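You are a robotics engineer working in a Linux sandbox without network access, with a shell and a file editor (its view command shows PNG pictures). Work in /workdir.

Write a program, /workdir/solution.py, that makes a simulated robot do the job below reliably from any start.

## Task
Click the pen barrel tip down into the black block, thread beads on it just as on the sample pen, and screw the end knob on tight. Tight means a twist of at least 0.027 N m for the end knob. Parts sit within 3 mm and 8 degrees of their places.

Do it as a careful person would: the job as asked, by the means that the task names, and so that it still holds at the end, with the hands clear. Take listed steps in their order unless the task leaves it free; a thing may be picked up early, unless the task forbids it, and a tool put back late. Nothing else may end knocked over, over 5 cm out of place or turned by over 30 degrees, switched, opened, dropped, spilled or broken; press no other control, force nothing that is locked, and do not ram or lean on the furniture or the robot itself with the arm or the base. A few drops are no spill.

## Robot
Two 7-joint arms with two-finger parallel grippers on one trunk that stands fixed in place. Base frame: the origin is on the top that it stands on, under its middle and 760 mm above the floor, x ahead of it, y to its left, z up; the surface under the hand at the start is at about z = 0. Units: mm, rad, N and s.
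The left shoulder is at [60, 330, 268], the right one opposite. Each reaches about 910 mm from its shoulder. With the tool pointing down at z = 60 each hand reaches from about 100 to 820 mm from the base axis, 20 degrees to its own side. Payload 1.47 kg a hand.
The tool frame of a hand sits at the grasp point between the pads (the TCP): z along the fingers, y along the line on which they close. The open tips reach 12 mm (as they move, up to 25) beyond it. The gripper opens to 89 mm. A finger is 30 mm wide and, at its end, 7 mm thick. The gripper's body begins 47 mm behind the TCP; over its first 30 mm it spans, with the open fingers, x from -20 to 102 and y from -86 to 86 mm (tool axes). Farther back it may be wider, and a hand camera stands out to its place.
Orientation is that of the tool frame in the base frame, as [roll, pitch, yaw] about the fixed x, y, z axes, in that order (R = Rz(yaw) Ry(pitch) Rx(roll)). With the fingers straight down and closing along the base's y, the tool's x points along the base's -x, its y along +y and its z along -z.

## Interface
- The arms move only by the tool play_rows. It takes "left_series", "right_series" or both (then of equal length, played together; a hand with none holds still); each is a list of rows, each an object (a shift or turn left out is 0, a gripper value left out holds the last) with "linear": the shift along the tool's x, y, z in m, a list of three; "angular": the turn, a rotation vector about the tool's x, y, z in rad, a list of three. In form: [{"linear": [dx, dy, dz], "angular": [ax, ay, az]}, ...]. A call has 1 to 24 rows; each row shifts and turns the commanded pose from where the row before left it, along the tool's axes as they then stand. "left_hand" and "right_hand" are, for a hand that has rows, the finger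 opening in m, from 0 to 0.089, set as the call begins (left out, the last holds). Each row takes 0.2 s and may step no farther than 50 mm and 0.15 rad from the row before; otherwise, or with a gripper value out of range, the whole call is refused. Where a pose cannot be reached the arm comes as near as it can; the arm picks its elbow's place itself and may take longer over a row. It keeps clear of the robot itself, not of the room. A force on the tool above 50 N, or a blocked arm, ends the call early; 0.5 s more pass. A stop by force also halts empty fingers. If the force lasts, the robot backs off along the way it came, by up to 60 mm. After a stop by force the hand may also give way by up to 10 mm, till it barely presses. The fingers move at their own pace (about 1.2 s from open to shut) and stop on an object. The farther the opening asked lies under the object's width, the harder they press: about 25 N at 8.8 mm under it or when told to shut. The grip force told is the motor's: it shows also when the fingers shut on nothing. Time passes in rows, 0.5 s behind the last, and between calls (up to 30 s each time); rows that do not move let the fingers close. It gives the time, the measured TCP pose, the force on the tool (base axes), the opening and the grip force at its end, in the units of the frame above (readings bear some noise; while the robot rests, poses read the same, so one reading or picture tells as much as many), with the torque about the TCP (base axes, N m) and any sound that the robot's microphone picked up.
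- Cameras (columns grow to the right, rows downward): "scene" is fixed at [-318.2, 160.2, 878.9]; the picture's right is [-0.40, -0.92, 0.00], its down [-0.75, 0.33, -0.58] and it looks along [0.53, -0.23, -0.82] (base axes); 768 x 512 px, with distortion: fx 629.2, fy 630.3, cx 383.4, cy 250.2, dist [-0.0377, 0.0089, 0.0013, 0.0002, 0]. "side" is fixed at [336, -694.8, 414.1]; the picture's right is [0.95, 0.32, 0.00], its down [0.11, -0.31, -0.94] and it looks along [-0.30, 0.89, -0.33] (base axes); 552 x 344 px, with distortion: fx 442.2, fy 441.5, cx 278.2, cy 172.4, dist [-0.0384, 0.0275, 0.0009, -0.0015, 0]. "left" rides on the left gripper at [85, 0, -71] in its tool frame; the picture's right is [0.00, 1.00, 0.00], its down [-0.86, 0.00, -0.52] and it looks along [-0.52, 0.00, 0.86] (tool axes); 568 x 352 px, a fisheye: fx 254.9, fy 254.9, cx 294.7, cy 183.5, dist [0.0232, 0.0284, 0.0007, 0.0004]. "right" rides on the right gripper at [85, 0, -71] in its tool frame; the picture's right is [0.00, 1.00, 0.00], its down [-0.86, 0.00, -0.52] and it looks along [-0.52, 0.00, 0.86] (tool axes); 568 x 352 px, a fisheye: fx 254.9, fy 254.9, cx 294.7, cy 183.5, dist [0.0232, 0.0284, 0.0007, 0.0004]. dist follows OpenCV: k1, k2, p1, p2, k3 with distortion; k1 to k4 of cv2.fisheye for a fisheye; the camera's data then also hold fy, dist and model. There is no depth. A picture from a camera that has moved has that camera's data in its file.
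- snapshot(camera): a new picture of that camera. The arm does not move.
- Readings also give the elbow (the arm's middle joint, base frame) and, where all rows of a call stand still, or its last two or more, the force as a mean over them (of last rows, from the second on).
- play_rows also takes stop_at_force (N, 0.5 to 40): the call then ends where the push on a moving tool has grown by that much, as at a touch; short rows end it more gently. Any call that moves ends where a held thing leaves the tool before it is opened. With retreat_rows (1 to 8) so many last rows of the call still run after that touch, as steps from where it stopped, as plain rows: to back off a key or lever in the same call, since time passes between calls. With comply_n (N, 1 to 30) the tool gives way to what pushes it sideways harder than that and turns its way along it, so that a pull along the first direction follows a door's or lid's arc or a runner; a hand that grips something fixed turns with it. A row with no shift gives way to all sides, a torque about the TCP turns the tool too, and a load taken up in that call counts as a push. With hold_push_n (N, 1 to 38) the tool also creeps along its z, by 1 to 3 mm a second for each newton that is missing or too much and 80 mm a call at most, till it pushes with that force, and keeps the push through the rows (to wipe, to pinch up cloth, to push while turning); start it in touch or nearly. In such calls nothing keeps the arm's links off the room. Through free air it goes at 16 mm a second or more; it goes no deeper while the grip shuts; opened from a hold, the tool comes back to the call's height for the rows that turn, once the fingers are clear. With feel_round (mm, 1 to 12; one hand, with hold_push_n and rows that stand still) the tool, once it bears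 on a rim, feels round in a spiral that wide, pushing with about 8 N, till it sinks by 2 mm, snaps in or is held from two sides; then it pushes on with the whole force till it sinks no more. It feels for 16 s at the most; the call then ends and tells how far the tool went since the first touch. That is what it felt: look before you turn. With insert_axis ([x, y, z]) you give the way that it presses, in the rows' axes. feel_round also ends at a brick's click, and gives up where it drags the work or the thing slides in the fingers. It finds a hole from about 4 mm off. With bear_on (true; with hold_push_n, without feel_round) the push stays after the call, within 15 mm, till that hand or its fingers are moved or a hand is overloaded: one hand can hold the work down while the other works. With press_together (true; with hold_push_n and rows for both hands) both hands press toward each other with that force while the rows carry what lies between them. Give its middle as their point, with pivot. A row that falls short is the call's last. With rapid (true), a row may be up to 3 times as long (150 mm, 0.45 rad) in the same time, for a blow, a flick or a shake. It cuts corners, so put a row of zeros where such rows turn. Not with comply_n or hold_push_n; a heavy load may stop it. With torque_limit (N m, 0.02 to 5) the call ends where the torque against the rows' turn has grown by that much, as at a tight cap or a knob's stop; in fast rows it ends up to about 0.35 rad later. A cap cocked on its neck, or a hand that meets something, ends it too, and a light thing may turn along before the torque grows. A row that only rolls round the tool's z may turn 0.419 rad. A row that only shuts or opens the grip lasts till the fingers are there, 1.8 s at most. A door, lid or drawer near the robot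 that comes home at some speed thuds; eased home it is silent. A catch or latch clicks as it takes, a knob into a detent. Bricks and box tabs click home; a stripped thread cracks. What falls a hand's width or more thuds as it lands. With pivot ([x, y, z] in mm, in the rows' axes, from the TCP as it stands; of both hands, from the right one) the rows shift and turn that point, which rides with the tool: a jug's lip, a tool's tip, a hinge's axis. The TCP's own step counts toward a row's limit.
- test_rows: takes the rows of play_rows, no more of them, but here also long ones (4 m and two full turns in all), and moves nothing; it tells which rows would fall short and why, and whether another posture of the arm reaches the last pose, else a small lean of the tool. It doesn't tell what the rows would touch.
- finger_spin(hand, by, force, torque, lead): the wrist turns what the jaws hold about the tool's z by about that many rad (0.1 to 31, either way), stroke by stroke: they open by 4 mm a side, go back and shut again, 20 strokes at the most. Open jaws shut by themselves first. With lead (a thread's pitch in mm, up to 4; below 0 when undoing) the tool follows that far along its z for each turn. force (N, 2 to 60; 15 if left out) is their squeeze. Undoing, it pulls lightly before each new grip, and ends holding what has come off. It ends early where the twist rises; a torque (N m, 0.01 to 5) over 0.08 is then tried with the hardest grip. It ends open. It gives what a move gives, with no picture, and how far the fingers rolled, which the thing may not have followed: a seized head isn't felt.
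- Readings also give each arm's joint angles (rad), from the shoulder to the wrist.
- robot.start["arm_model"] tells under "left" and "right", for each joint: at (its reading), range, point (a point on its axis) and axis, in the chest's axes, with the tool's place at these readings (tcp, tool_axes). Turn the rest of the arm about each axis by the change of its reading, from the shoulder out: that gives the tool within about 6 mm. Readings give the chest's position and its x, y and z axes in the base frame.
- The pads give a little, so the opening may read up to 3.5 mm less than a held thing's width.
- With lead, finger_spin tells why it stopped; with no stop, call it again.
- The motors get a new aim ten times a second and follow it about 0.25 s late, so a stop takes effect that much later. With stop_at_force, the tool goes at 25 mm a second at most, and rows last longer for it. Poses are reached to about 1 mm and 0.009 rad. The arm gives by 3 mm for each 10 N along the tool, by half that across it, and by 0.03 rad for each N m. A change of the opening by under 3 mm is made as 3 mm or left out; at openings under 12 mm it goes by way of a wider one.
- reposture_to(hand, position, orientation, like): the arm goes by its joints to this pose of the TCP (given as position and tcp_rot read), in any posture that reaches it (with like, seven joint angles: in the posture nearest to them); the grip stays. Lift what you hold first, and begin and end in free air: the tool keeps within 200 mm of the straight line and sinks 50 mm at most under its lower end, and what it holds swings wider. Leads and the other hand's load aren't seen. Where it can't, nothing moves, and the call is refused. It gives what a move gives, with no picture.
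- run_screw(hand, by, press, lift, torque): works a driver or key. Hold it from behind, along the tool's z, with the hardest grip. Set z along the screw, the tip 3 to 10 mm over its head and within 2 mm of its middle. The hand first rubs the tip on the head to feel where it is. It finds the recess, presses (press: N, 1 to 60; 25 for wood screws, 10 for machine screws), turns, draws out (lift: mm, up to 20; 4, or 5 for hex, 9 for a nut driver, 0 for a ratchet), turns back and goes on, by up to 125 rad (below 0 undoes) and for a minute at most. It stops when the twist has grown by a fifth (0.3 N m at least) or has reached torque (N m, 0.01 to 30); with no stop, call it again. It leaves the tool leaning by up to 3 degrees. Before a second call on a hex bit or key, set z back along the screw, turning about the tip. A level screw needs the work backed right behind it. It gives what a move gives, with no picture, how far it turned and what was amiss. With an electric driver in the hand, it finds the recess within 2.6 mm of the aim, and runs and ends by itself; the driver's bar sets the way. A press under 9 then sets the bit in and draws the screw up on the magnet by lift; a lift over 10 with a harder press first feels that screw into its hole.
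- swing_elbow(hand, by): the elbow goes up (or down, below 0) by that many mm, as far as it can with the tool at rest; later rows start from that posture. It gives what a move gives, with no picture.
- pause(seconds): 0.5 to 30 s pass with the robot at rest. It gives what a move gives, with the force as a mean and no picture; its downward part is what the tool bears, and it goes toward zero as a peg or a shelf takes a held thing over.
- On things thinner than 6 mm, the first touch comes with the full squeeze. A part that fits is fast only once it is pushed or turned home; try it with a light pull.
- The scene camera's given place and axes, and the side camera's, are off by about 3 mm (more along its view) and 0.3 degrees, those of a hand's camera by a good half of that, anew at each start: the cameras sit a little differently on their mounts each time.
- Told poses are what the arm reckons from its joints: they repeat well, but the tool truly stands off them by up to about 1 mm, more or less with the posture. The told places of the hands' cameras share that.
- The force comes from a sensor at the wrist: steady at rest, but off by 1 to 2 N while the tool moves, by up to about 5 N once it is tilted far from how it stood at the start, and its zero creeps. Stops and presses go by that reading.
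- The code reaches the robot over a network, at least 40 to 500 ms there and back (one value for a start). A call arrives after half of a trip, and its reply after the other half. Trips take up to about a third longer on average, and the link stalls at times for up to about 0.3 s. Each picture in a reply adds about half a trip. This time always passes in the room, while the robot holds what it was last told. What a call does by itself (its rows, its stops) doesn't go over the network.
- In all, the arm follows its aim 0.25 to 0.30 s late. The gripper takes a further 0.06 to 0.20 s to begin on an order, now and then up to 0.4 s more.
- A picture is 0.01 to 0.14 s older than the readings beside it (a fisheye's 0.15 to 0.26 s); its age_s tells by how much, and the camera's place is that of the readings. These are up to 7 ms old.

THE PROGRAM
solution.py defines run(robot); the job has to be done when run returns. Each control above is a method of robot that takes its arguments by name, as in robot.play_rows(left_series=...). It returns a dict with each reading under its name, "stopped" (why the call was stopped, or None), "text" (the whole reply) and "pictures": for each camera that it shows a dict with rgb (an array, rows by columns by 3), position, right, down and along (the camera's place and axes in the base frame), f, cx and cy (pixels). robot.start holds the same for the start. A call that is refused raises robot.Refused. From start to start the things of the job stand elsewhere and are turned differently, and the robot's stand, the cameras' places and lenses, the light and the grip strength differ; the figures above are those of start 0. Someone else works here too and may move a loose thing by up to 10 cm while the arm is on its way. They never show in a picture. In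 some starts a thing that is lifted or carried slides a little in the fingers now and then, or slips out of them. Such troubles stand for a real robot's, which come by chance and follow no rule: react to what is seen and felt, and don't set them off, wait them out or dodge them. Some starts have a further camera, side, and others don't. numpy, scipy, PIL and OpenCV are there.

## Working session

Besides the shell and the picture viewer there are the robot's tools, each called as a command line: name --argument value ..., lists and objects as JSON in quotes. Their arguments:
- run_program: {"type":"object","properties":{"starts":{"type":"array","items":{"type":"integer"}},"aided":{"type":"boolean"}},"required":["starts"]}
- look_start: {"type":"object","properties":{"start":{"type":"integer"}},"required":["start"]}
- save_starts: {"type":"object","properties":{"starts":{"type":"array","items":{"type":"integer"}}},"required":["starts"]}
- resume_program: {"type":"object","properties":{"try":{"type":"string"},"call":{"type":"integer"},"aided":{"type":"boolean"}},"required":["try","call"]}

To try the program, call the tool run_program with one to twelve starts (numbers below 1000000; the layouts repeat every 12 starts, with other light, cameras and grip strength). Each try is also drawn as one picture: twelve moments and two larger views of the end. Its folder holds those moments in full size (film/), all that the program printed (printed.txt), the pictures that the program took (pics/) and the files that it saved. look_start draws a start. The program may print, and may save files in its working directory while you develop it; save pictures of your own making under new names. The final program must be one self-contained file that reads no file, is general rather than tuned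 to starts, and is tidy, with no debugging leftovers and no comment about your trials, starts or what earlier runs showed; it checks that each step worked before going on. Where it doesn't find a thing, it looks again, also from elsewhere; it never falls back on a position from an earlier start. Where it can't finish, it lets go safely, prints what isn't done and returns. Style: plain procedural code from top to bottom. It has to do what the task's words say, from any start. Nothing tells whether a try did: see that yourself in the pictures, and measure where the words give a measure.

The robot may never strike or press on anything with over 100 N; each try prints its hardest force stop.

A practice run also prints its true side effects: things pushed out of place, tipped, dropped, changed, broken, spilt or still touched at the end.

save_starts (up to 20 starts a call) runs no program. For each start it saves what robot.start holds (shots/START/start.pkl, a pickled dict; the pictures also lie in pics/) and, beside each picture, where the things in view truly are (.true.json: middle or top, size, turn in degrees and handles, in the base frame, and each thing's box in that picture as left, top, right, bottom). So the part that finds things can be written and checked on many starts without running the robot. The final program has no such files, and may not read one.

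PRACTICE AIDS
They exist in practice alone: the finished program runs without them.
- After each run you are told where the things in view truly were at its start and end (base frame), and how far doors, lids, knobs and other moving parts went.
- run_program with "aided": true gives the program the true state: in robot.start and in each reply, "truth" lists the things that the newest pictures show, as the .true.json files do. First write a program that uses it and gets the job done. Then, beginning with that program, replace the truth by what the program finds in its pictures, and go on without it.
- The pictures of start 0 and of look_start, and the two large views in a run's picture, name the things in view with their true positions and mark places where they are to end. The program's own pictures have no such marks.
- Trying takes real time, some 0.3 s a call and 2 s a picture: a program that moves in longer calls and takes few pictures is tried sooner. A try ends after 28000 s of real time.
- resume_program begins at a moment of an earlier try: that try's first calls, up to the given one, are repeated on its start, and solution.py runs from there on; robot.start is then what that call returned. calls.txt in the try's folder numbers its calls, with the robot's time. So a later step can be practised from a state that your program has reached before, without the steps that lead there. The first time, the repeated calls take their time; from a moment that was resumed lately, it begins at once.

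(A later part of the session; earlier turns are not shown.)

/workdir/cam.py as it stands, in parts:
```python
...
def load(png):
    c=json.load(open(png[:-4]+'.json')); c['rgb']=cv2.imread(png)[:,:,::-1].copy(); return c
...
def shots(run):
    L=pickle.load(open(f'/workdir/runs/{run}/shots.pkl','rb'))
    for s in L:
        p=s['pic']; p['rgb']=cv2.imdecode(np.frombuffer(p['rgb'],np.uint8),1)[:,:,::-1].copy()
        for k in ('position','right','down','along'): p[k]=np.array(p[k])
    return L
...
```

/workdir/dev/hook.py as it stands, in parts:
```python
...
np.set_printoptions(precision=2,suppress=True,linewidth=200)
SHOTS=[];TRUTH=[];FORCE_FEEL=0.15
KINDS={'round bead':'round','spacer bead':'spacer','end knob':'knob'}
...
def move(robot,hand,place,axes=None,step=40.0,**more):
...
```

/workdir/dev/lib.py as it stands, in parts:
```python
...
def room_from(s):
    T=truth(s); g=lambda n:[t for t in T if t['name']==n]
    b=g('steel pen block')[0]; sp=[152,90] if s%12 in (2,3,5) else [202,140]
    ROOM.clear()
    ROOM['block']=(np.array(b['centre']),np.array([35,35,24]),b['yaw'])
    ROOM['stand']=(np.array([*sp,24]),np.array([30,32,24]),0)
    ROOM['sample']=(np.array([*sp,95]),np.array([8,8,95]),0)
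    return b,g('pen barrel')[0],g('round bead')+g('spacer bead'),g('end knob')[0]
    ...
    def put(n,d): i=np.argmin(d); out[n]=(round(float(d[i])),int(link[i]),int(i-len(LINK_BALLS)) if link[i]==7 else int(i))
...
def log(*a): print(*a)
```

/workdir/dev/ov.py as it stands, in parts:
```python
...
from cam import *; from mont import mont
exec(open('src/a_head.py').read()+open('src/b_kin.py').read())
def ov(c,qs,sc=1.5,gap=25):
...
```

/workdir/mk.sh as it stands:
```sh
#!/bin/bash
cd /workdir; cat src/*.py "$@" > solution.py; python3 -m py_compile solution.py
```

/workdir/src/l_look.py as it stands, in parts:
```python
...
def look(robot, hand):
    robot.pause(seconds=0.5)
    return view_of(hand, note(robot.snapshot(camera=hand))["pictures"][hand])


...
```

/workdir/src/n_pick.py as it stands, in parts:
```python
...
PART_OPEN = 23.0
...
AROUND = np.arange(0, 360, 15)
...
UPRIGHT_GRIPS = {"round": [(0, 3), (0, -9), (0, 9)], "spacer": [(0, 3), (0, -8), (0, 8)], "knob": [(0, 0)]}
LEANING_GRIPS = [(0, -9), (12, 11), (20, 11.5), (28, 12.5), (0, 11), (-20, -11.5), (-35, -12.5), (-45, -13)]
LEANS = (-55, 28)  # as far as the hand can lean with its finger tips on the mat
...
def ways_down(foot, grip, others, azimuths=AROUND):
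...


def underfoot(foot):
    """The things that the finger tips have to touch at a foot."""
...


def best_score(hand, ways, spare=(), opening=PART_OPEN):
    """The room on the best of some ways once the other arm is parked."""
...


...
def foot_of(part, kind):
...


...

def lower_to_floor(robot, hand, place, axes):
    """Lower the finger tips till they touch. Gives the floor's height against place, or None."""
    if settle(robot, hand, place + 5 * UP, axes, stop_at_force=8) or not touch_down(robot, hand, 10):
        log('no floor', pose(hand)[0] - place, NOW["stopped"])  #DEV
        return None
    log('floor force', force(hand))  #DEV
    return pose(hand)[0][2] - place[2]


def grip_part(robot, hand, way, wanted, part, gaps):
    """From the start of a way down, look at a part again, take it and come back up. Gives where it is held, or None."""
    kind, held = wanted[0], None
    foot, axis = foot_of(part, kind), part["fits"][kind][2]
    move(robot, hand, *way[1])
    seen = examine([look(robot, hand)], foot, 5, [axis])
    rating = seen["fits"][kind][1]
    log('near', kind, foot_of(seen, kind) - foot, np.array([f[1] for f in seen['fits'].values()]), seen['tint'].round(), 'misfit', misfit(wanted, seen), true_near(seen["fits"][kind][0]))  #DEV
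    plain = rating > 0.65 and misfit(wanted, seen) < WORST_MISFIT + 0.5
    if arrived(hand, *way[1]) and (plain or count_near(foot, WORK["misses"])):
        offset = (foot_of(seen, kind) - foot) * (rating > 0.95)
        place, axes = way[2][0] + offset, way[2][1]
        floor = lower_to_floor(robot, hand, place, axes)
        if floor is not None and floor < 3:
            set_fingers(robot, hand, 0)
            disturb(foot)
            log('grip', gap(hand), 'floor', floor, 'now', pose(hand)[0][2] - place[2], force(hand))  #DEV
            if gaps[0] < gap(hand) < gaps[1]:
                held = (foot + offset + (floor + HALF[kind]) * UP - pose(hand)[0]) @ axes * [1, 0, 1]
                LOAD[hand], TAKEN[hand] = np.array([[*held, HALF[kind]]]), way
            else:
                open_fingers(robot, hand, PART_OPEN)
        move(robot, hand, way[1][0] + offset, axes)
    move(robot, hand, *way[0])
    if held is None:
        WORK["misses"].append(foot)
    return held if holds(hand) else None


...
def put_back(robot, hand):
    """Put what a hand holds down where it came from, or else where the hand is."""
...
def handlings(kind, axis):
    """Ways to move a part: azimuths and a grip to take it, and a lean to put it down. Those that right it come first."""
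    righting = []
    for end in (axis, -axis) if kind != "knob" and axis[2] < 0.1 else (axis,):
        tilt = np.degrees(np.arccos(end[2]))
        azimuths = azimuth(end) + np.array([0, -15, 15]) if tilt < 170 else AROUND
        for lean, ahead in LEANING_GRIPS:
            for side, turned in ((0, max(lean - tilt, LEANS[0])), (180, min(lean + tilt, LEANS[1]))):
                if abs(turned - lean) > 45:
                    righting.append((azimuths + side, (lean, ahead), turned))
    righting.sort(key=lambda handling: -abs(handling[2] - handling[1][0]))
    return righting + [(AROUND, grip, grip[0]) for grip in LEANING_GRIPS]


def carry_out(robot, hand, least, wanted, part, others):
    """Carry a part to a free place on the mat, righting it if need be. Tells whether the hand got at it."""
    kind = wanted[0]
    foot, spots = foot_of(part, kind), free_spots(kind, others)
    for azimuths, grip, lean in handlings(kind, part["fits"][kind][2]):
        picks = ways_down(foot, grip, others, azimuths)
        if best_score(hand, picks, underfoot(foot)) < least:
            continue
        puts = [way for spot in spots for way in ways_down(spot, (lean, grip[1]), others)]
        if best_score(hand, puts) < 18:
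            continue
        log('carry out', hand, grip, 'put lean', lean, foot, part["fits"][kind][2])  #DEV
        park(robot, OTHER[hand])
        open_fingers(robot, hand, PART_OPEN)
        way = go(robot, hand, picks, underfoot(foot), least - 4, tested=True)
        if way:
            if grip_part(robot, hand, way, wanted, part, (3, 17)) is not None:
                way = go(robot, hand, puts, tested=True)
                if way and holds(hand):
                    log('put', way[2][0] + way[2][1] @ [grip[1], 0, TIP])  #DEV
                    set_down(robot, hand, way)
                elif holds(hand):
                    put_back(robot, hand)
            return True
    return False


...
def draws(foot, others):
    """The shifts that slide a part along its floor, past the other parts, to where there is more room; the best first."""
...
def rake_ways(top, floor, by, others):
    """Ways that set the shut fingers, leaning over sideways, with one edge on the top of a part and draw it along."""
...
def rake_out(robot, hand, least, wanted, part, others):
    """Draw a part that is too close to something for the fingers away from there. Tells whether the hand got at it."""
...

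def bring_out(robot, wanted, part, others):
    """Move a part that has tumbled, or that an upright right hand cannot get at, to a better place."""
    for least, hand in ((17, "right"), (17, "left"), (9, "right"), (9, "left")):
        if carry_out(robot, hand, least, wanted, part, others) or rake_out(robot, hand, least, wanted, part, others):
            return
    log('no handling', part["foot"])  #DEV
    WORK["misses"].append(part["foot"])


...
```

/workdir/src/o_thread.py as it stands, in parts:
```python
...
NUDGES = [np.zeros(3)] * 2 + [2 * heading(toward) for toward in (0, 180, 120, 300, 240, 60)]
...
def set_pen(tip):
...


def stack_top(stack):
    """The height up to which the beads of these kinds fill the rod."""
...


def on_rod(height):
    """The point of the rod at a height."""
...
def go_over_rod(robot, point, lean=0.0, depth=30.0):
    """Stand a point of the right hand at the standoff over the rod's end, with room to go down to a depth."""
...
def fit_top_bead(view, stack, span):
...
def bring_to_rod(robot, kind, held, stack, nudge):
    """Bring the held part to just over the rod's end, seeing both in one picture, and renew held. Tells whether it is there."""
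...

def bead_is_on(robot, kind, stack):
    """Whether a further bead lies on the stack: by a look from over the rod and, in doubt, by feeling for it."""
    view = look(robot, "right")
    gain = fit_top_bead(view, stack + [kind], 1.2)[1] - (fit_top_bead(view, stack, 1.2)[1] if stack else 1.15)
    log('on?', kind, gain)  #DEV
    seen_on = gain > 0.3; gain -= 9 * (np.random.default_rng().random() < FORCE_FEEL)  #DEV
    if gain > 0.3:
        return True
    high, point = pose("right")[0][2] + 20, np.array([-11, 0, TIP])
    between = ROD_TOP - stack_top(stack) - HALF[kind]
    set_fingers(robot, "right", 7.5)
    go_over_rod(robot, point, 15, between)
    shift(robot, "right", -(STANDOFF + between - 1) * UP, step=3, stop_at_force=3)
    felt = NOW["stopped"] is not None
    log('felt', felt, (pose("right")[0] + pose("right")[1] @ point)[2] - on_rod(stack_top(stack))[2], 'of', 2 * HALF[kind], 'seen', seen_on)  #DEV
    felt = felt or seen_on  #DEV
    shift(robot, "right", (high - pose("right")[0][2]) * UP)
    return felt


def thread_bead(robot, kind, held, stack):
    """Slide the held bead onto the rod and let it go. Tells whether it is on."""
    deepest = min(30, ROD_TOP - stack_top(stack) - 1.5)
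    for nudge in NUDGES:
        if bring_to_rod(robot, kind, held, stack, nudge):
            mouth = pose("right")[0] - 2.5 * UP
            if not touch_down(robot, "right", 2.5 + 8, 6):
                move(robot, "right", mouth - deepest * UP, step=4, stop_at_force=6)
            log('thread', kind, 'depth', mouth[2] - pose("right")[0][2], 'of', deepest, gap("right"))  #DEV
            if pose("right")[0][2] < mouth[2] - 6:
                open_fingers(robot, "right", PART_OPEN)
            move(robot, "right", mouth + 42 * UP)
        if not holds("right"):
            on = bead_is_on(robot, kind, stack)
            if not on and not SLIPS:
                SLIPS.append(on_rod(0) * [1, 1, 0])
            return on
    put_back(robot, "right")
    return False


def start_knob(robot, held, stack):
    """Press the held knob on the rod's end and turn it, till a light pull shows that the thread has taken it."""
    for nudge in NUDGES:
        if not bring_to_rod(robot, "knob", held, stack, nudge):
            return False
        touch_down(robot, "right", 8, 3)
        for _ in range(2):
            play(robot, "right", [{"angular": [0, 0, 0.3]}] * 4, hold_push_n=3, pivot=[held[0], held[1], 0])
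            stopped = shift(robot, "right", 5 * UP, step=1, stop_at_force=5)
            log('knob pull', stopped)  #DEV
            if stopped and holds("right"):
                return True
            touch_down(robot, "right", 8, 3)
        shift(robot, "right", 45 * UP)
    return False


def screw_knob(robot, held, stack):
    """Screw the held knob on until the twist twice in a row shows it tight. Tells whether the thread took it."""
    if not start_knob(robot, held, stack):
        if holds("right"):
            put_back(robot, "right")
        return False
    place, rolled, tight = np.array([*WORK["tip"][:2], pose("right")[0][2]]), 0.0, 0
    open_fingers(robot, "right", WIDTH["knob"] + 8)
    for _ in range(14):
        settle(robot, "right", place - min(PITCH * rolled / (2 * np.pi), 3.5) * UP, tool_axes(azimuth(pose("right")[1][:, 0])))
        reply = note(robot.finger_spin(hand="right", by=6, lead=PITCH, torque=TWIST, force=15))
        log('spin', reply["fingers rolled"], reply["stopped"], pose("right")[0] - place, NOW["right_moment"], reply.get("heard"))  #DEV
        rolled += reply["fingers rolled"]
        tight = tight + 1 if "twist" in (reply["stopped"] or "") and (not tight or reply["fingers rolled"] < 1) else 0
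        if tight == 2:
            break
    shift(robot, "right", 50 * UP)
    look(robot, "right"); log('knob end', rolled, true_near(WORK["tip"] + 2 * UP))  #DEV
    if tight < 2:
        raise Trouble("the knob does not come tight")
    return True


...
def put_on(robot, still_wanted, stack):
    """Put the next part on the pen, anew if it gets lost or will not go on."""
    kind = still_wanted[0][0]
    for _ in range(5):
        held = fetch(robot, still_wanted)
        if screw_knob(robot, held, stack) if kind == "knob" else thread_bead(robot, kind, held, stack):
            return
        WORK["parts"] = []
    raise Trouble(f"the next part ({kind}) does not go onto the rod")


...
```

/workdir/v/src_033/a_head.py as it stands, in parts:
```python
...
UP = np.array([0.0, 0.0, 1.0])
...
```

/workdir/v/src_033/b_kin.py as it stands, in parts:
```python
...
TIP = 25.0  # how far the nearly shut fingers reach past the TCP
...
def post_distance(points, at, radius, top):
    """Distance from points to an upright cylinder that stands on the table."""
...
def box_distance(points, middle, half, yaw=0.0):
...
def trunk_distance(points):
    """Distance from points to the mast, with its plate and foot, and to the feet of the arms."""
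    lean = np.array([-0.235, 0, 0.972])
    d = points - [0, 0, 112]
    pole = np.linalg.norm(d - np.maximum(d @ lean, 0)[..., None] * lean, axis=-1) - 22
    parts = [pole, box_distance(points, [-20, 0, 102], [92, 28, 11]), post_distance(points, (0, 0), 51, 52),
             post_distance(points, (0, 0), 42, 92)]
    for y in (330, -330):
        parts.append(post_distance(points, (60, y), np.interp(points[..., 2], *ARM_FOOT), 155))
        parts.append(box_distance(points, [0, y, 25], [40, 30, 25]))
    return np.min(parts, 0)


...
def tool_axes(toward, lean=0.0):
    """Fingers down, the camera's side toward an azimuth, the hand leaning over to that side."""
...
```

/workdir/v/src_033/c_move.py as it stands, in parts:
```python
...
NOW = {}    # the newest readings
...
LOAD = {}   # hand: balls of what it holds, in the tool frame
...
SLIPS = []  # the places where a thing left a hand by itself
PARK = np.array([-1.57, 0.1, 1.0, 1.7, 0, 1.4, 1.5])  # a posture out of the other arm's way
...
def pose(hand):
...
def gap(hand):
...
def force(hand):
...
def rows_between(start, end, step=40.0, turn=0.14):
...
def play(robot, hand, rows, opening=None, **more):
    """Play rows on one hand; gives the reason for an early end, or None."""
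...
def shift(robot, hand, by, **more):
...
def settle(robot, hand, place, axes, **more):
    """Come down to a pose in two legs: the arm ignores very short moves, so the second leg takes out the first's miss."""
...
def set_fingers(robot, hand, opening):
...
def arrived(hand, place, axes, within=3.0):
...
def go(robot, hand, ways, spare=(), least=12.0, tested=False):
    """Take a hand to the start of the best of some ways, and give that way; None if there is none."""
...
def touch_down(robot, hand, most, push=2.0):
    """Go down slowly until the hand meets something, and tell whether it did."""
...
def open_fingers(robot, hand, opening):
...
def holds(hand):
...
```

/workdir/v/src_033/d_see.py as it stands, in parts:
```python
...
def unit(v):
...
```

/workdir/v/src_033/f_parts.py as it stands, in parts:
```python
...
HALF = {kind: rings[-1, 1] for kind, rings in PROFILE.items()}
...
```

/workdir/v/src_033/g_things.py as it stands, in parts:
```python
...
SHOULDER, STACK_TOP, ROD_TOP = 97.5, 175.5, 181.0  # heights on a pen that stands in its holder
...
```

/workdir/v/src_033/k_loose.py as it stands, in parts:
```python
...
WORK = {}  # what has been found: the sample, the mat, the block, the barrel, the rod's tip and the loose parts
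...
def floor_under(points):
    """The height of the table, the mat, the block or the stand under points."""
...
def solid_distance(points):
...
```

```bash
cd /workdir; for r in runs/030* runs/033* runs/034*; do grep -H ' aim ' $r/log.txt | sed 's/runs.//; s/.log.txt//' | awk '{l=$0; sub(/.* off /,""); gsub(/[\[\]]/," "); if ($3>1.3||$3<-1.3||$1>1.5||$1<-1.5||$5>3) print l}' | cut -c1-140; done; echo; grep -H ' thread ' runs/03[034]*/log.txt | awk '{gsub(/.*start/,"",$1); if ($(NF-3)+0 < $(NF-1)-1.2) print}' | cut -c1-100; echo; grep -h 'rod seen' runs/03[034]*/log.txt | awk '{print $NF}' | sort -n | head -30 | tr '\n' ' '; cat > v/u2.py <<'E'
import pickle,glob,numpy as np
for r in sorted(glob.glob('/workdir/runs/034*')):
    S=pickle.load(open(r+'/shots.pkl','rb'))
    for s in S:
        if s['tag']=='screw_knob': print(r[-3:],'final z - tip %.1f'%(s['now']['right_position'][2]-50-s['work']['tip'][2]),'tip %.1f'%s['work']['tip'][2],end=' | ')
E
python v/u2.py; echo; grep -E 'spin|knob' runs/034_start186/log.txt | grep -v want | cut -c1-200
```

```text
030_start167: 351.6 aim round [ 1.31 -0.06 20.5 ] 1.70 TRUE round [166.0, 12.0, 206.0] off [-1.6 -0.3 -1.2] tilt 4
033_start156: 353.3 aim spacer [ 2.38 -0.19 22.85] 3.42 TRUE space [163.0, 3.0, 201.0] off [-0.3 -0.1 -0.2] tilt 180
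034_start186: 232.3 aim round [ 1.07 -0.18 19.5 ] 2.20 TRUE round [108.0, 11.0, 206.0] off [-1.7  0.8 -2.9] tilt 0
034_start186: 240.1 aim round [ 0.95 -0.18 19.5 ] 2.23 TRUE round [110.0, 11.0, 207.0] off [-1.8  0.2 -2.3] tilt 0
034_start186: 247.8 aim round [ 1.07 -0.18 19.5 ] 2.23 TRUE round [111.0, 12.0, 206.0] off [-1.7 -0.5 -2.4] tilt 0
034_start186: 255.5 aim round [ 1.01  0.   19.5 ] 2.30 TRUE round [111.0, 12.0, 206.0] off [-1.6 -0.3 -2.4] tilt 0

180/log.txt: 508.6 thread round depth 2.30 of 30 16.00
186/log.txt: 236.6 thread round depth 3.40 of 30 14.80
186/log.txt: 244.3 thread round depth 1.90 of 30 14.80
186/log.txt: 252.0 thread round depth 2.50 of 30 14.80
186/log.txt: 511.5 thread spacer depth -0.60 of 30 12.70

1.61 1.82 2.04 2.27 2.35 2.45 2.52 2.52 2.55 2.55 2.57 2.57 2.62 2.62 2.64 2.65 2.66 2.66 2.67 2.69 2.70 2.70 2.71 2.71 2.72 2.72 2.73 2.76 2.76 2.78 181 final z - tip 21.9 tip 180.8 | 183 final z - tip 21.5 tip 180.8 | 184 final z - tip 22.5 tip 180.7 | 185 final z - tip 21.3 tip 180.7 | 186 final z - tip 22.6 tip 180.7 | 187 final z - tip 22.4 tip 181.4 | 188 final z - tip 21.1 tip 180.8 | 189 final z - tip 22.0 tip 180.7 | 190 final z - tip 22.7 tip 180.7 | 191 final z - tip 21.2 tip 180.8 | 
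 851.4 fetch knob [ 64.46 195.38   6.  ] (np.float32(1.181941), array([0., 0., 1.])) attempt 0
 855.8 near knob [ 2.91 -2.62  0.  ] [0.55 0.56 0.65] [74.  3. 16.] misfit 2.01 TRUE end k [63.0, 196.0, 12.0] off [ 4.4 -3.2  0.5] tilt 0
 876.8 fetch knob [ 64.   195.62   6.  ] (np.float32(1.4493345), array([0., 0., 1.])) attempt 1
 891.0 near knob [ 2.78 -3.42  0.  ] [0.48 0.54 0.65] [72.  3. 16.] misfit 2.10 TRUE end k [63.0, 196.0, 12.0] off [ 3.8 -3.8  0.5] tilt 0
 904.7 aim knob [-1.02  0.06 18.4 ] 3.66 TRUE end k [107.0, 10.0, 205.0] off [ 0.7  0.3 -0.4] tilt 1
 911.5 knob pull stopped in row 6 (right hand): the force on the tool changed by as much as was asked; the commanded pose now lies on the row's line, as far along as the tool got
 941.4 spin 6.00 None [ 0.85  0.6  -1.2 ] [-0.06, -0.03, -0.02] None
 970.1 spin 6.00 None [ 0.55  0.2  -1.6 ] [-0.04, -0.06, -0.03] None
 999.4 spin 6.00 None [-0.35  0.5  -2.6 ] [-0.05, 0.01, -0.02] None
1028.6 spin 6.00 None [-0.05 -0.2  -2.6 ] [-0.06, -0.02, -0.02] None
1057.9 spin 6.00 None [ 0.45 -0.1  -2.8 ] [-0.05, 0.0, -0.03] None
1087.2 spin 6.00 None [ 0.65  0.7  -3.1 ] [-0.03, -0.03, -0.03] None
1100.6 spin 0.17 the twist at the wrist rose to the torque asked for [ 0.05 -0.   -2.2 ] [-0.07, -0.01, -0.03] None
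1113.7 spin 0.02 the twist at the wrist rose to the torque asked for [-0.45  0.1  -2.6 ] [-0.05, -0.04, -0.03] None
1114.7 shot 76 screw_knob
1114.7 knob end 36.22 TRUE end k [108.0, 11.0, 183.0] off [ 0.9 -0.6 -0.3] tilt 0
Done: the barrel is seated, 9 beads are threaded and the knob is tight.
```

```bash
cd /workdir; for r in runs/030* runs/033* runs/034*; do echo -n "${r#runs/0} "; grep -m1 'want knob' $r/log.txt | sed 's/.*misfit/misfit/; s/TRUE.*off/off/' | tr '\n' ' ' | cut -c1-95; grep 'near knob' $r/log.txt | sed 's/.*\] \[\(.*\)\] \[.*misfit/\1/; s/TRUE.*//' | tr '\n' '|'; echo; done | grep -v '^$' | paste - - | cut -c1-200
```

```text
30_start156 misfit 0.48 ratings [0.8  1.   1.18] [83.  3. 10.] off [ 0.6  0.7 -0.5] tilt 0 	30_start158 misfit 0.84 ratings [0.7  0.94 1.14] [82.  7. 15.] off [ 0.3 -0.2 -0.5] tilt 0 
1.12 1.17 2.75 0.14 |	30_start167 misfit 1.13 ratings [0.61 0.78 1.  ] [84.  2. 16.] off [ 0.6 -0.3 -0.5] tilt 0 
0.82 1.08 1.37 0.46 |	33_start156 misfit 0.38 ratings [0.87 0.93 1.26] [84.  2.  9.] off [-0.   0.6 -0.5] tilt 0 
33_start157 misfit 0.64 ratings [0.82 0.87 1.25] [85.  5. 15.] off [ 1.7  0.  -0.5] tilt 0 	0.73 0.96 1.17 0.82 |
33_start161 misfit 0.83 ratings [0.87 0.98 1.11] [86.  2.  6.] off [ 0.2  1.4 -0.5] tilt 0 	0.89 1.19 2.28 0.36 |
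33_start162 misfit 0.27 ratings [0.93 0.85 1.45] [81. -2.  8.] off [ 0.4 -0.1 -0.5] tilt 0 	0.45 0.58 0.77 1.57 |
34_start180 misfit 0.17 ratings [0.77 0.69 1.38] [83.  1.  9.] off [-0.1  1.1 -0.5] tilt 0 	34_start181 misfit 0.29 ratings [0.84 0.8  1.39] [84.  1.  6.] off [ 0.  -0.2 -0.5] tilt 0 
0.82 0.97 1.28 0.44 |	34_start182 misfit 1.04 ratings [0.73 0.91 1.16] [84. -1. -0.] off [-0.1  0.2 -0.5] tilt 0 
34_start183 misfit 1.00 ratings [0.76 1.   1.15] [82.  0.  0.] off [ 0.4  0.1 -0.5] tilt 0 	1.   1.16 2.37 0.59 |
34_start184 misfit 1.32 ratings [0.59 0.76 0.81] [84.  5. 10.] off [ 2.7 -0.6 -0.5] tilt 0 	0.62 0.61 0.71 1.51 |
34_start185 misfit 0.47 ratings [0.82 0.99 1.23] [85.  4. 10.] off [-0.8  0.2 -0.5] tilt 0 	0.97 0.94 2.25 0.12 |
34_start186 misfit 0.72 ratings [0.77 0.8  1.14] [82.  3. 14.] off [ 0.4 -0.5 -0.5] tilt 0 	0.55 0.56 0.65 2.01 |0.48 0.54 0.65 2.10 |
34_start187 misfit 0.99 ratings [0.71 0.76 0.99] [85.  3. 12.] off [ 0.6  0.7 -0.5] tilt 0 	1.04 1.32 2.27 0.29 |
34_start188 misfit 1.75 ratings [0.56 0.67 0.68] [85.  5. 15.] off [ 0.3  0.3 -0.5] tilt 0 	0.94 1.38 2.4  0.23 |
34_start189 misfit 1.06 ratings [0.77 0.86 0.98] [84.  6. 12.] off [ 0.9 -0.7 -0.5] tilt 0 	0.96 1.18 2.03 0.19 |
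34_start190 misfit 1.66 ratings [0.55 0.66 0.83] [81.  7. 19.] off [ 1.3 -0.2 -0.5] tilt 0 	1.07 1.36 2.43 0.24 |
34_start191 misfit 0.94 ratings [0.77 0.8  1.12] [85.  3. 17.] off [ 1.   0.2 -0.5] tilt 0 	0.69 0.7  0.79 1.71 |
```

```bash
cd /workdir; python - <<'E'
def sub(p,a,b):
    s=open(p).read();assert s.count(a)==1,(p,a,s.count(a));open(p,'w').write(s.replace(a,b))
sub('src/b_kin.py',"""    parts = [pole, box_distance(points, [-20, 0, 102], [92, 28, 11]), post_distance(points, (0, 0), 51, 52),
             post_distance(points, (0, 0), 42, 92)]""","""    parts = [pole, box_distance(points, [-20, 0, 102], [92, 28, 11]), box_distance(points, [-72, 2, 112], [36, 36, 21]),
             post_distance(points, (0, 0), 51, 52), post_distance(points, (0, 0), 42, 92)]""")
p='src/n_pick.py'
sub(p,"LEANING_GRIPS = [(0, -9), (12, 11), (20, 11.5), (28, 12.5), (0, 11), (-20, -11.5), (-35, -12.5), (-45, -13)]",
 "LEANING_GRIPS = [(0, -9), (12, 12), (20, 13), (0, 11), (-20, -13), (28, 13.5), (-35, -14), (-45, -15)]")
sub(p,"offset = (foot_of(seen, kind) - foot) * (rating > 0.95)","offset = (foot_of(seen, kind) - foot) * np.interp(rating, [1, 2.5], [0, 0.7])")
sub(p,"    log('floor force', force(hand))  #DEV\n","")
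sub(p,"return righting + [(AROUND, grip, grip[0]) for grip in LEANING_GRIPS]","return righting + [(AROUND, grip, grip[0]) for grip in LEANING_GRIPS if abs(grip[0]) <= 20]")
sub(p,"""                way = go(robot, hand, puts, tested=True)
""","""                alike = [put for put in puts if put[0][1][:, 1] @ way[0][1][:, 1] > 0.85]
                way = go(robot, hand, alike, least=17, tested=True) or go(robot, hand, puts, tested=True)
""")
sub(p,"""def bring_out(robot, wanted, part, others):""","""def bring_out(robot, wanted, part, others, attempt):""")
sub(p,"""    for least, hand in ((17, "right"), (17, "left"), (9, "right"), (9, "left")):
        if carry_out(robot, hand, least, wanted, part, others) or rake_out(robot, hand, least, wanted, part, others):
            return
""","""    means = (rake_out, carry_out) if attempt % 3 == 2 else (carry_out, rake_out)
    for least, hand in ((17, "right"), (17, "left"), (9, "right"), (9, "left")):
        if any(handle(robot, hand, least, wanted, part, others) for handle in means):
            return
""")
sub(p,"bring_out(robot, wanted, part, others)\n            continue","bring_out(robot, wanted, part, others, attempt)\n            continue")
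p='src/o_thread.py'
s=open(p).read()
old=s[s.index('def bead_is_on'):s.index('def start_knob')]
new='''def bead_is_seen(robot, kind, stack):
    """Whether a look from over the rod plainly shows a further bead on the stack."""
    view = look(robot, "right")
    gain = fit_top_bead(view, stack + [kind], 1.2)[1] - (fit_top_bead(view, stack, 1.2)[1] if stack else 1.15)
    log('on?', kind, gain)  #DEV
    gain -= 9 * (np.random.default_rng().random() < FORCE_FEEL)  #DEV
    return gain > 0.3


def bead_is_felt(robot, kind, stack):
    """Whether the finger tips, going down on both sides of the rod, meet a further bead on the stack."""
    high, point, top = pose("right")[0][2] + 20, np.array([-11, 0, TIP]), on_rod(stack_top(stack))
    set_fingers(robot, "right", 7.5)
    go_over_rod(robot, point, 15, WORK["tip"][2] - top[2])
    axes = pose("right")[1]
    move(robot, "right", top + 1.5 * UP - axes @ point, step=3, stop_at_force=3)
    height = (pose("right")[0] + axes @ point - top)[2]
    log('felt', height, 'of', 2 * HALF[kind])  #DEV
    shift(robot, "right", (high - pose("right")[0][2]) * UP)
    return height > HALF[kind] + 1


def thread_bead(robot, kind, held, stack):
    """Slide the held bead onto the rod and let it go. Tells whether it is on."""
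    deepest = min(30, ROD_TOP - stack_top(stack) - 1.5)
    for nudge in NUDGES:
        if bring_to_rod(robot, kind, held, stack, nudge):
            mouth = pose("right")[0] - 2.5 * UP
            if not touch_down(robot, "right", 2.5 + 8, 6):
                move(robot, "right", mouth - deepest * UP, step=4, stop_at_force=6)
            depth = mouth[2] - pose("right")[0][2]
            log('thread', kind, 'depth', depth, 'of', deepest, gap("right"))  #DEV
            if depth > 11 and holds("right"):
                open_fingers(robot, "right", PART_OPEN)
                move(robot, "right", mouth + 42 * UP)
                return bead_is_seen(robot, kind, stack) or bead_is_felt(robot, kind, stack)
            held[2] -= depth  # the touch shows how far the bead has slid in the fingers
            move(robot, "right", mouth + 42 * UP)
        if not holds("right"):
            return bead_is_felt(robot, kind, stack)
    put_back(robot, "right")
    return False


'''
s=s.replace(old,new);open(p,'w').write(s)
sub(p,"""        touch_down(robot, "right", 8, 3)
        for _ in range(2):""","""        mouth = pose("right")[0] - 2.5 * UP
        touch_down(robot, "right", 2.5 + 8, 3)
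        depth = mouth[2] - pose("right")[0][2]
        log('knob touch', depth)  #DEV
        for _ in range(2):""")
sub(p,"""            touch_down(robot, "right", 8, 3)
        shift(robot, "right", 45 * UP)""","""            touch_down(robot, "right", 8, 3)
        held[2] -= depth
        shift(robot, "right", 45 * UP)""")
sub(p,"""    place, rolled, tight = np.array([*WORK["tip"][:2], pose("right")[0][2]]), 0.0, 0
""","""    place, rolled, tight = WORK["tip"] + (TIP - 0.5) * UP, 0.0, 0
    log('knob started', pose("right")[0] - place)  #DEV
""")
sub(p,"""        WORK["parts"] = []
    raise Trouble""","""        WORK["parts"] = []
        SLIPS.append(SLIPS.pop() if SLIPS else on_rod(0) * [1, 1, 0])
    raise Trouble""")
E
cat v/t2.py | head -50; cat dev/lib.py | head -40
```

```text
exec(open('/workdir/dev/lib.py').read())
NOW.update({'left_joint angles':PARK,'right_joint angles':PARK,'left_finger_gap':89,'right_finger_gap':23})
for s,mat in ((0,[80,180,6,86]),(6,[59,175,6,79])):
    b,bar,beads,knob=room_from(s);set_pen(np.array([*b['centre'][:2],181.]));WORK['mat']=np.array(mat,float)
    foot=np.array([*beads[5]['centre'][:2],6.]);others=[{'foot':np.array([*o['centre'][:2],6.])} for o in (knob,beads[4])]
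    print(foot,others)
    for by in draws(foot,others)[:8]:
        ways=rake_ways(foot+5.5*UP,6,by,others);P=plan('right',ways,0,other=(PARK,89))
        if not P: print(by,'none');continue
        sc,w,q=P[0];way=ways[w];Q=[]
        for p,a in way: q,_=solve_joints('right',q,p,a);Q.append(q)
        end=foot+by
        print(by[:2],'%.1f'%sc,'toward %.0f'%azimuth(-way[0][1][:,2]),[why('right',q,0) for q in Q[1:]],'then upright %.0f lean %.0f'%(max(best_score('right',ways_down(end,g,others)) for g in UPRIGHT_GRIPS['spacer']),max(best_score('right',ways_down(end,g,others)) for g in LEANING_GRIPS)))
import glob,sys,json,pickle,time
sys.path[:0]=['/workdir','/workdir/dev']
for _f in sorted(glob.glob('/workdir/src/*.py')): exec(compile(open(_f).read(),_f,'exec'))
np.set_printoptions(precision=2,suppress=True,linewidth=170)
def truth(s):
    return json.load(open(f'/workdir/shots/{s%12}/pics/000_scene.true.json'))['things']
def room_from(s):
    T=truth(s); g=lambda n:[t for t in T if t['name']==n]
    b=g('steel pen block')[0]; sp=[152,90] if s%12 in (2,3,5) else [202,140]
    ROOM.clear()
    ROOM['block']=(np.array(b['centre']),np.array([35,35,24]),b['yaw'])
    ROOM['stand']=(np.array([*sp,24]),np.array([30,32,24]),0)
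    ROOM['sample']=(np.array([*sp,95]),np.array([8,8,95]),0)
    return b,g('pen barrel')[0],g('round bead')+g('spacer bead'),g('end knob')[0]
def why(hand,q,opening,other=None):
    pts,rad=arm_balls(hand,q,opening,LOAD.get(hand)); link=np.concatenate([LINK_BALLS[:,0],np.full(len(rad)-len(LINK_BALLS),7)])
    out={}
    def put(n,d): i=np.argmin(d); out[n]=(round(float(d[i])),int(link[i]),int(i-len(LINK_BALLS)) if link[i]==7 else int(i))
    put('trunk',np.where(link>=3,trunk_distance(pts)-rad,999))
    put('table',np.where(np.arange(len(rad))<len(LINK_BALLS)+len(HAND_BALLS),pts[:,2]-rad,999))
    for n,b in ROOM.items(): put(n,box_distance(pts,*b)-rad)
    fp,fr=arm_balls(OTHER[hand],*(other or (joints(OTHER[hand]),gap(OTHER[hand]))))
    put('other',np.where(link>=3,(np.linalg.norm(pts[:,None]-fp,axis=-1)-fr).min(1)-rad,999))
    put('own',np.where(link>=6,(np.linalg.norm(pts[:,None]-pts[link<=2],axis=-1)-rad[link<=2]).min(1)-rad,999))
    return {k:v for k,v in out.items() if v[0]<30}

def log(*a): print(*a)
```

```bash
cd /workdir; python - <<'E'
def sub(p,a,b):
    s=open(p).read();assert s.count(a)==1,(p,a,s.count(a));open(p,'w').write(s.replace(a,b))
p='src/o_thread.py'
sub(p,"""        SLIPS.append(SLIPS.pop() if SLIPS else on_rod(0) * [1, 1, 0])
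""","")
sub(p,"""                return bead_is_seen(robot, kind, stack) or bead_is_felt(robot, kind, stack)
""","""                if bead_is_seen(robot, kind, stack) or bead_is_felt(robot, kind, stack):
                    return True
                SLIPS.append(on_rod(0) * [1, 1, 0])
                return False
""")
E
cat > v/u3.py <<'E'
exec(open('/workdir/dev/lib.py').read())
def log(*a): pass
NOW.update({'left_joint angles':PARK,'right_joint angles':PARK,'left_finger_gap':89,'right_finger_gap':23})
s=int(sys.argv[1]);mat={0:[80,180,6,86],5:[7,152,6,87]}[s]
b,bar,beads,knob=room_from(s);set_pen(np.array([*b['centre'][:2],181.]));WORK['mat']=np.array(mat,float)
ALL=[(0, -9), (12, 12), (20, 13), (0, 11), (-20, -13), (28, 13.5), (-35, -14), (-45, -15)]
def code(foot):
    if solid_distance(foot+4*UP)<6: return '#'
    sp=underfoot(foot)
    if max(best_score('right',ways_down(foot,g,[]),sp) for g in UPRIGHT_GRIPS['spacer'])>9: return '.'
    for h,c in(('right','m'),('left','M')):
        if any(best_score(h,ways_down(foot,g,[]),sp)>9 for g in ALL[:5]): return c
    for h,c in(('right','r'),('left','R')):
        if any(best_score(h,rake_ways(foot+5.5*UP,foot[2],by,[]),sp,0)>9 for by in draws(foot,[])[:8]): return c
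    for h,c in(('right','s'),('left','S')):
        if any(best_score(h,ways_down(foot,g,[]),sp)>9 for g in ALL[5:]): return c
    return 'X'
for x in range(260,-121,-20):
    row=''
    for y in range(300,-161,-20):
        f=np.array([x,y,0.]);f[2]=floor_under(f);row+=code(f)+' '
    print('%4d'%x,row,flush=True)
E
(timeout 560 python v/u3.py 0 > v/u3_0.txt 2>&1 &  timeout 560 python v/u3.py 5 > v/u3_5.txt 2>&1; wait); paste v/u3_0.txt v/u3_5.txt
```

```text
 260 . . . . . . . . . . . . . . . . . . . . . . . . 	 260 . . . . . . . . . . . . . . . . . . . . . . . . 
 240 m . . . . . . X X X . . . . . . . . . . . . . . 	 240 m . . . . . . . . . . . . . . . . . . . . . . . 
 220 m m m . . . X # # # X . . . . m . . . . . . . . 	 220 m m m . . . . . . . . . . . . . . . . . . . . . 
 200 s m m m . . X # # # X . . M # # # . . . . . . m 	 200 s m m m . . . . . . r r . . . . . . . . . . . m 
 180 r r m m . . X # # # X . . # # # # # . . . . . m 	 180 r r m m . . . . . # # # # . . . . . . . . . . m 
 160 r r r s m r r r r X . . . # # # # X . . . . m m 	 160 r r r m . . . . r # # # # r . . . . r r . . m m 
 140 R r X m m . . . . X X . . # # # # m . . . . m m 	 140 R r r m . . . . r # # # # r . . r # # # X M m m 
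 120 # X r m m . . . . . . . . X X X # R . . . m m m 	 120 # X r m m . . . . # # # # r r r X # # # # M M m 
 100 # # r m m . . . . . . m m r r X R r m . . m m m 	 100 # # X m m . . . . . m r r r X r # # # # # M M M 
  80 # # X r m . . . . . . m m s X X X S M m m m m m 	  80 # # X r X s m . . . . X r X X X # # # # X M M M 
  60 # # X r m . . . . . . m r X X X X X r M m m m m 	  60 # # X r m . . . . . . m r X X X X X X # M M m m 
  40 # # X r . . . . . . . m r # # # # # r M m m m m 	  40 # # X X . . . . . . . m X # # # # # R r M m m m 
  20 # # X X . . . . . . X m X # # # # # X M M m m m 	  20 # # X r . . . . . . . m X # # # # # X M M m m m 
   0 # X m m . . . . . . m m X # # # # # X M m m m m 	   0 # X m X . . . . . . . m X # # # # # X M m m m m 
 -20 # R m m . . . . . . m m X # # # # # X M m m m m 	 -20 # R m X . . . . . . m m X # # # # # X M m m m m 
 -40 # r m . . . . . . . m m r # # # # # r m . . m m 	 -40 # r m X . . . . . . m m r # # # # # r m . . m m 
 -60 r m . . . . . . . m m m r X X X X X r m . . . m 	 -60 r m . . m m s X X X X X r X X X X X r m . . . m 
	 -80 m m . . . . . . . m m m r X X X X X r m . . . m 
```

```bash
cd /workdir; python - <<'E'
def sub(p,a,b,n=1):
    s=open(p).read();assert s.count(a)==n,(p,a,s.count(a));open(p,'w').write(s.replace(a,b))
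p='src/n_pick.py'
sub(p,"LEANING_GRIPS = [(0, -9), (12, 12), (20, 13), (0, 11),","LEANING_GRIPS = [(0, -11.5), (12, 12), (20, 13), (0, 11.5),")
sub(p,'''def lower_to_floor(''','''def come_near(robot, hand, way):
    """Follow a way down to its second pose, the last stretch slowly. Tells whether nothing was met."""
    (high, _), (near, axes) = way[:2]
    return not (move(robot, hand, 0.8 * near + 0.2 * high, axes) or move(robot, hand, near, axes, stop_at_force=8))


def lower_to_floor(''')
sub(p,"""    move(robot, hand, *way[1])
    seen = examine""","""    near = come_near(robot, hand, way)
    seen = examine""")
sub(p,"if arrived(hand, *way[1]) and (plain","if near and arrived(hand, *way[1]) and (plain")
sub(p,"""    move(robot, hand, *way[1])
    lower_to_floor(robot, hand, *way[2])
    open_fingers(robot, hand, PART_OPEN)
    move(robot, hand, *way[1])
    move(robot, hand, *way[0])
""","""    move(robot, hand, *way[1])
    lower_to_floor(robot, hand, *way[2])
    open_fingers(robot, hand, PART_OPEN)
    move(robot, hand, *way[1])
    move(robot, hand, *way[0])
""")
sub(p,"""            move(robot, hand, *way[1])
            if not settle(robot, hand, place + 5 * UP, axes, stop_at_force=8):""","""            if come_near(robot, hand, way) and not settle(robot, hand, place + 5 * UP, axes, stop_at_force=8):""")
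E
cat > dev/s5.py <<'E'
real_over=go_over_rod;DROPS=[];CH=np.random.default_rng()
def go_over_rod(robot,point,lean=0.0,depth=30.0):
    p=pose('right')[0]
    if holds('right') and len(DROPS)<3 and np.linalg.norm((p-WORK['tip'])[:2])>40 and CH.random()<0.3:
        part=CH.choice([0,0,CH.uniform(0.1,1)])
        if part:
            ways=[[(p+part*(WORK['tip']-p)*[1,1,0],tool_axes(a)),] for a in range(-90,91,15)]
            if not go(robot,'right',ways): part=0
        if holds('right'):
            LOAD.pop('right');a=pose('right');by=unit((WORK['tip']-p)*[1,1,0])*(30 if part else 0)+(0 if part else 20)*UP
            play(robot,'right',rows_between(a,(a[0]+by,a[1]),step=10),PART_OPEN)
            SLIPS.append(pose('right')[0]*[1,1,0]);DROPS.append(1);log('SLIP on purpose',pose('right')[0],part)
    real_over(robot,point,lean,depth)
E
sed -i 's/FORCE_FEEL=0.15/FORCE_FEEL=0.05/' dev/hook.py; ./mk.sh dev/hook.py dev/s5.py
```

```text
(no output)
```

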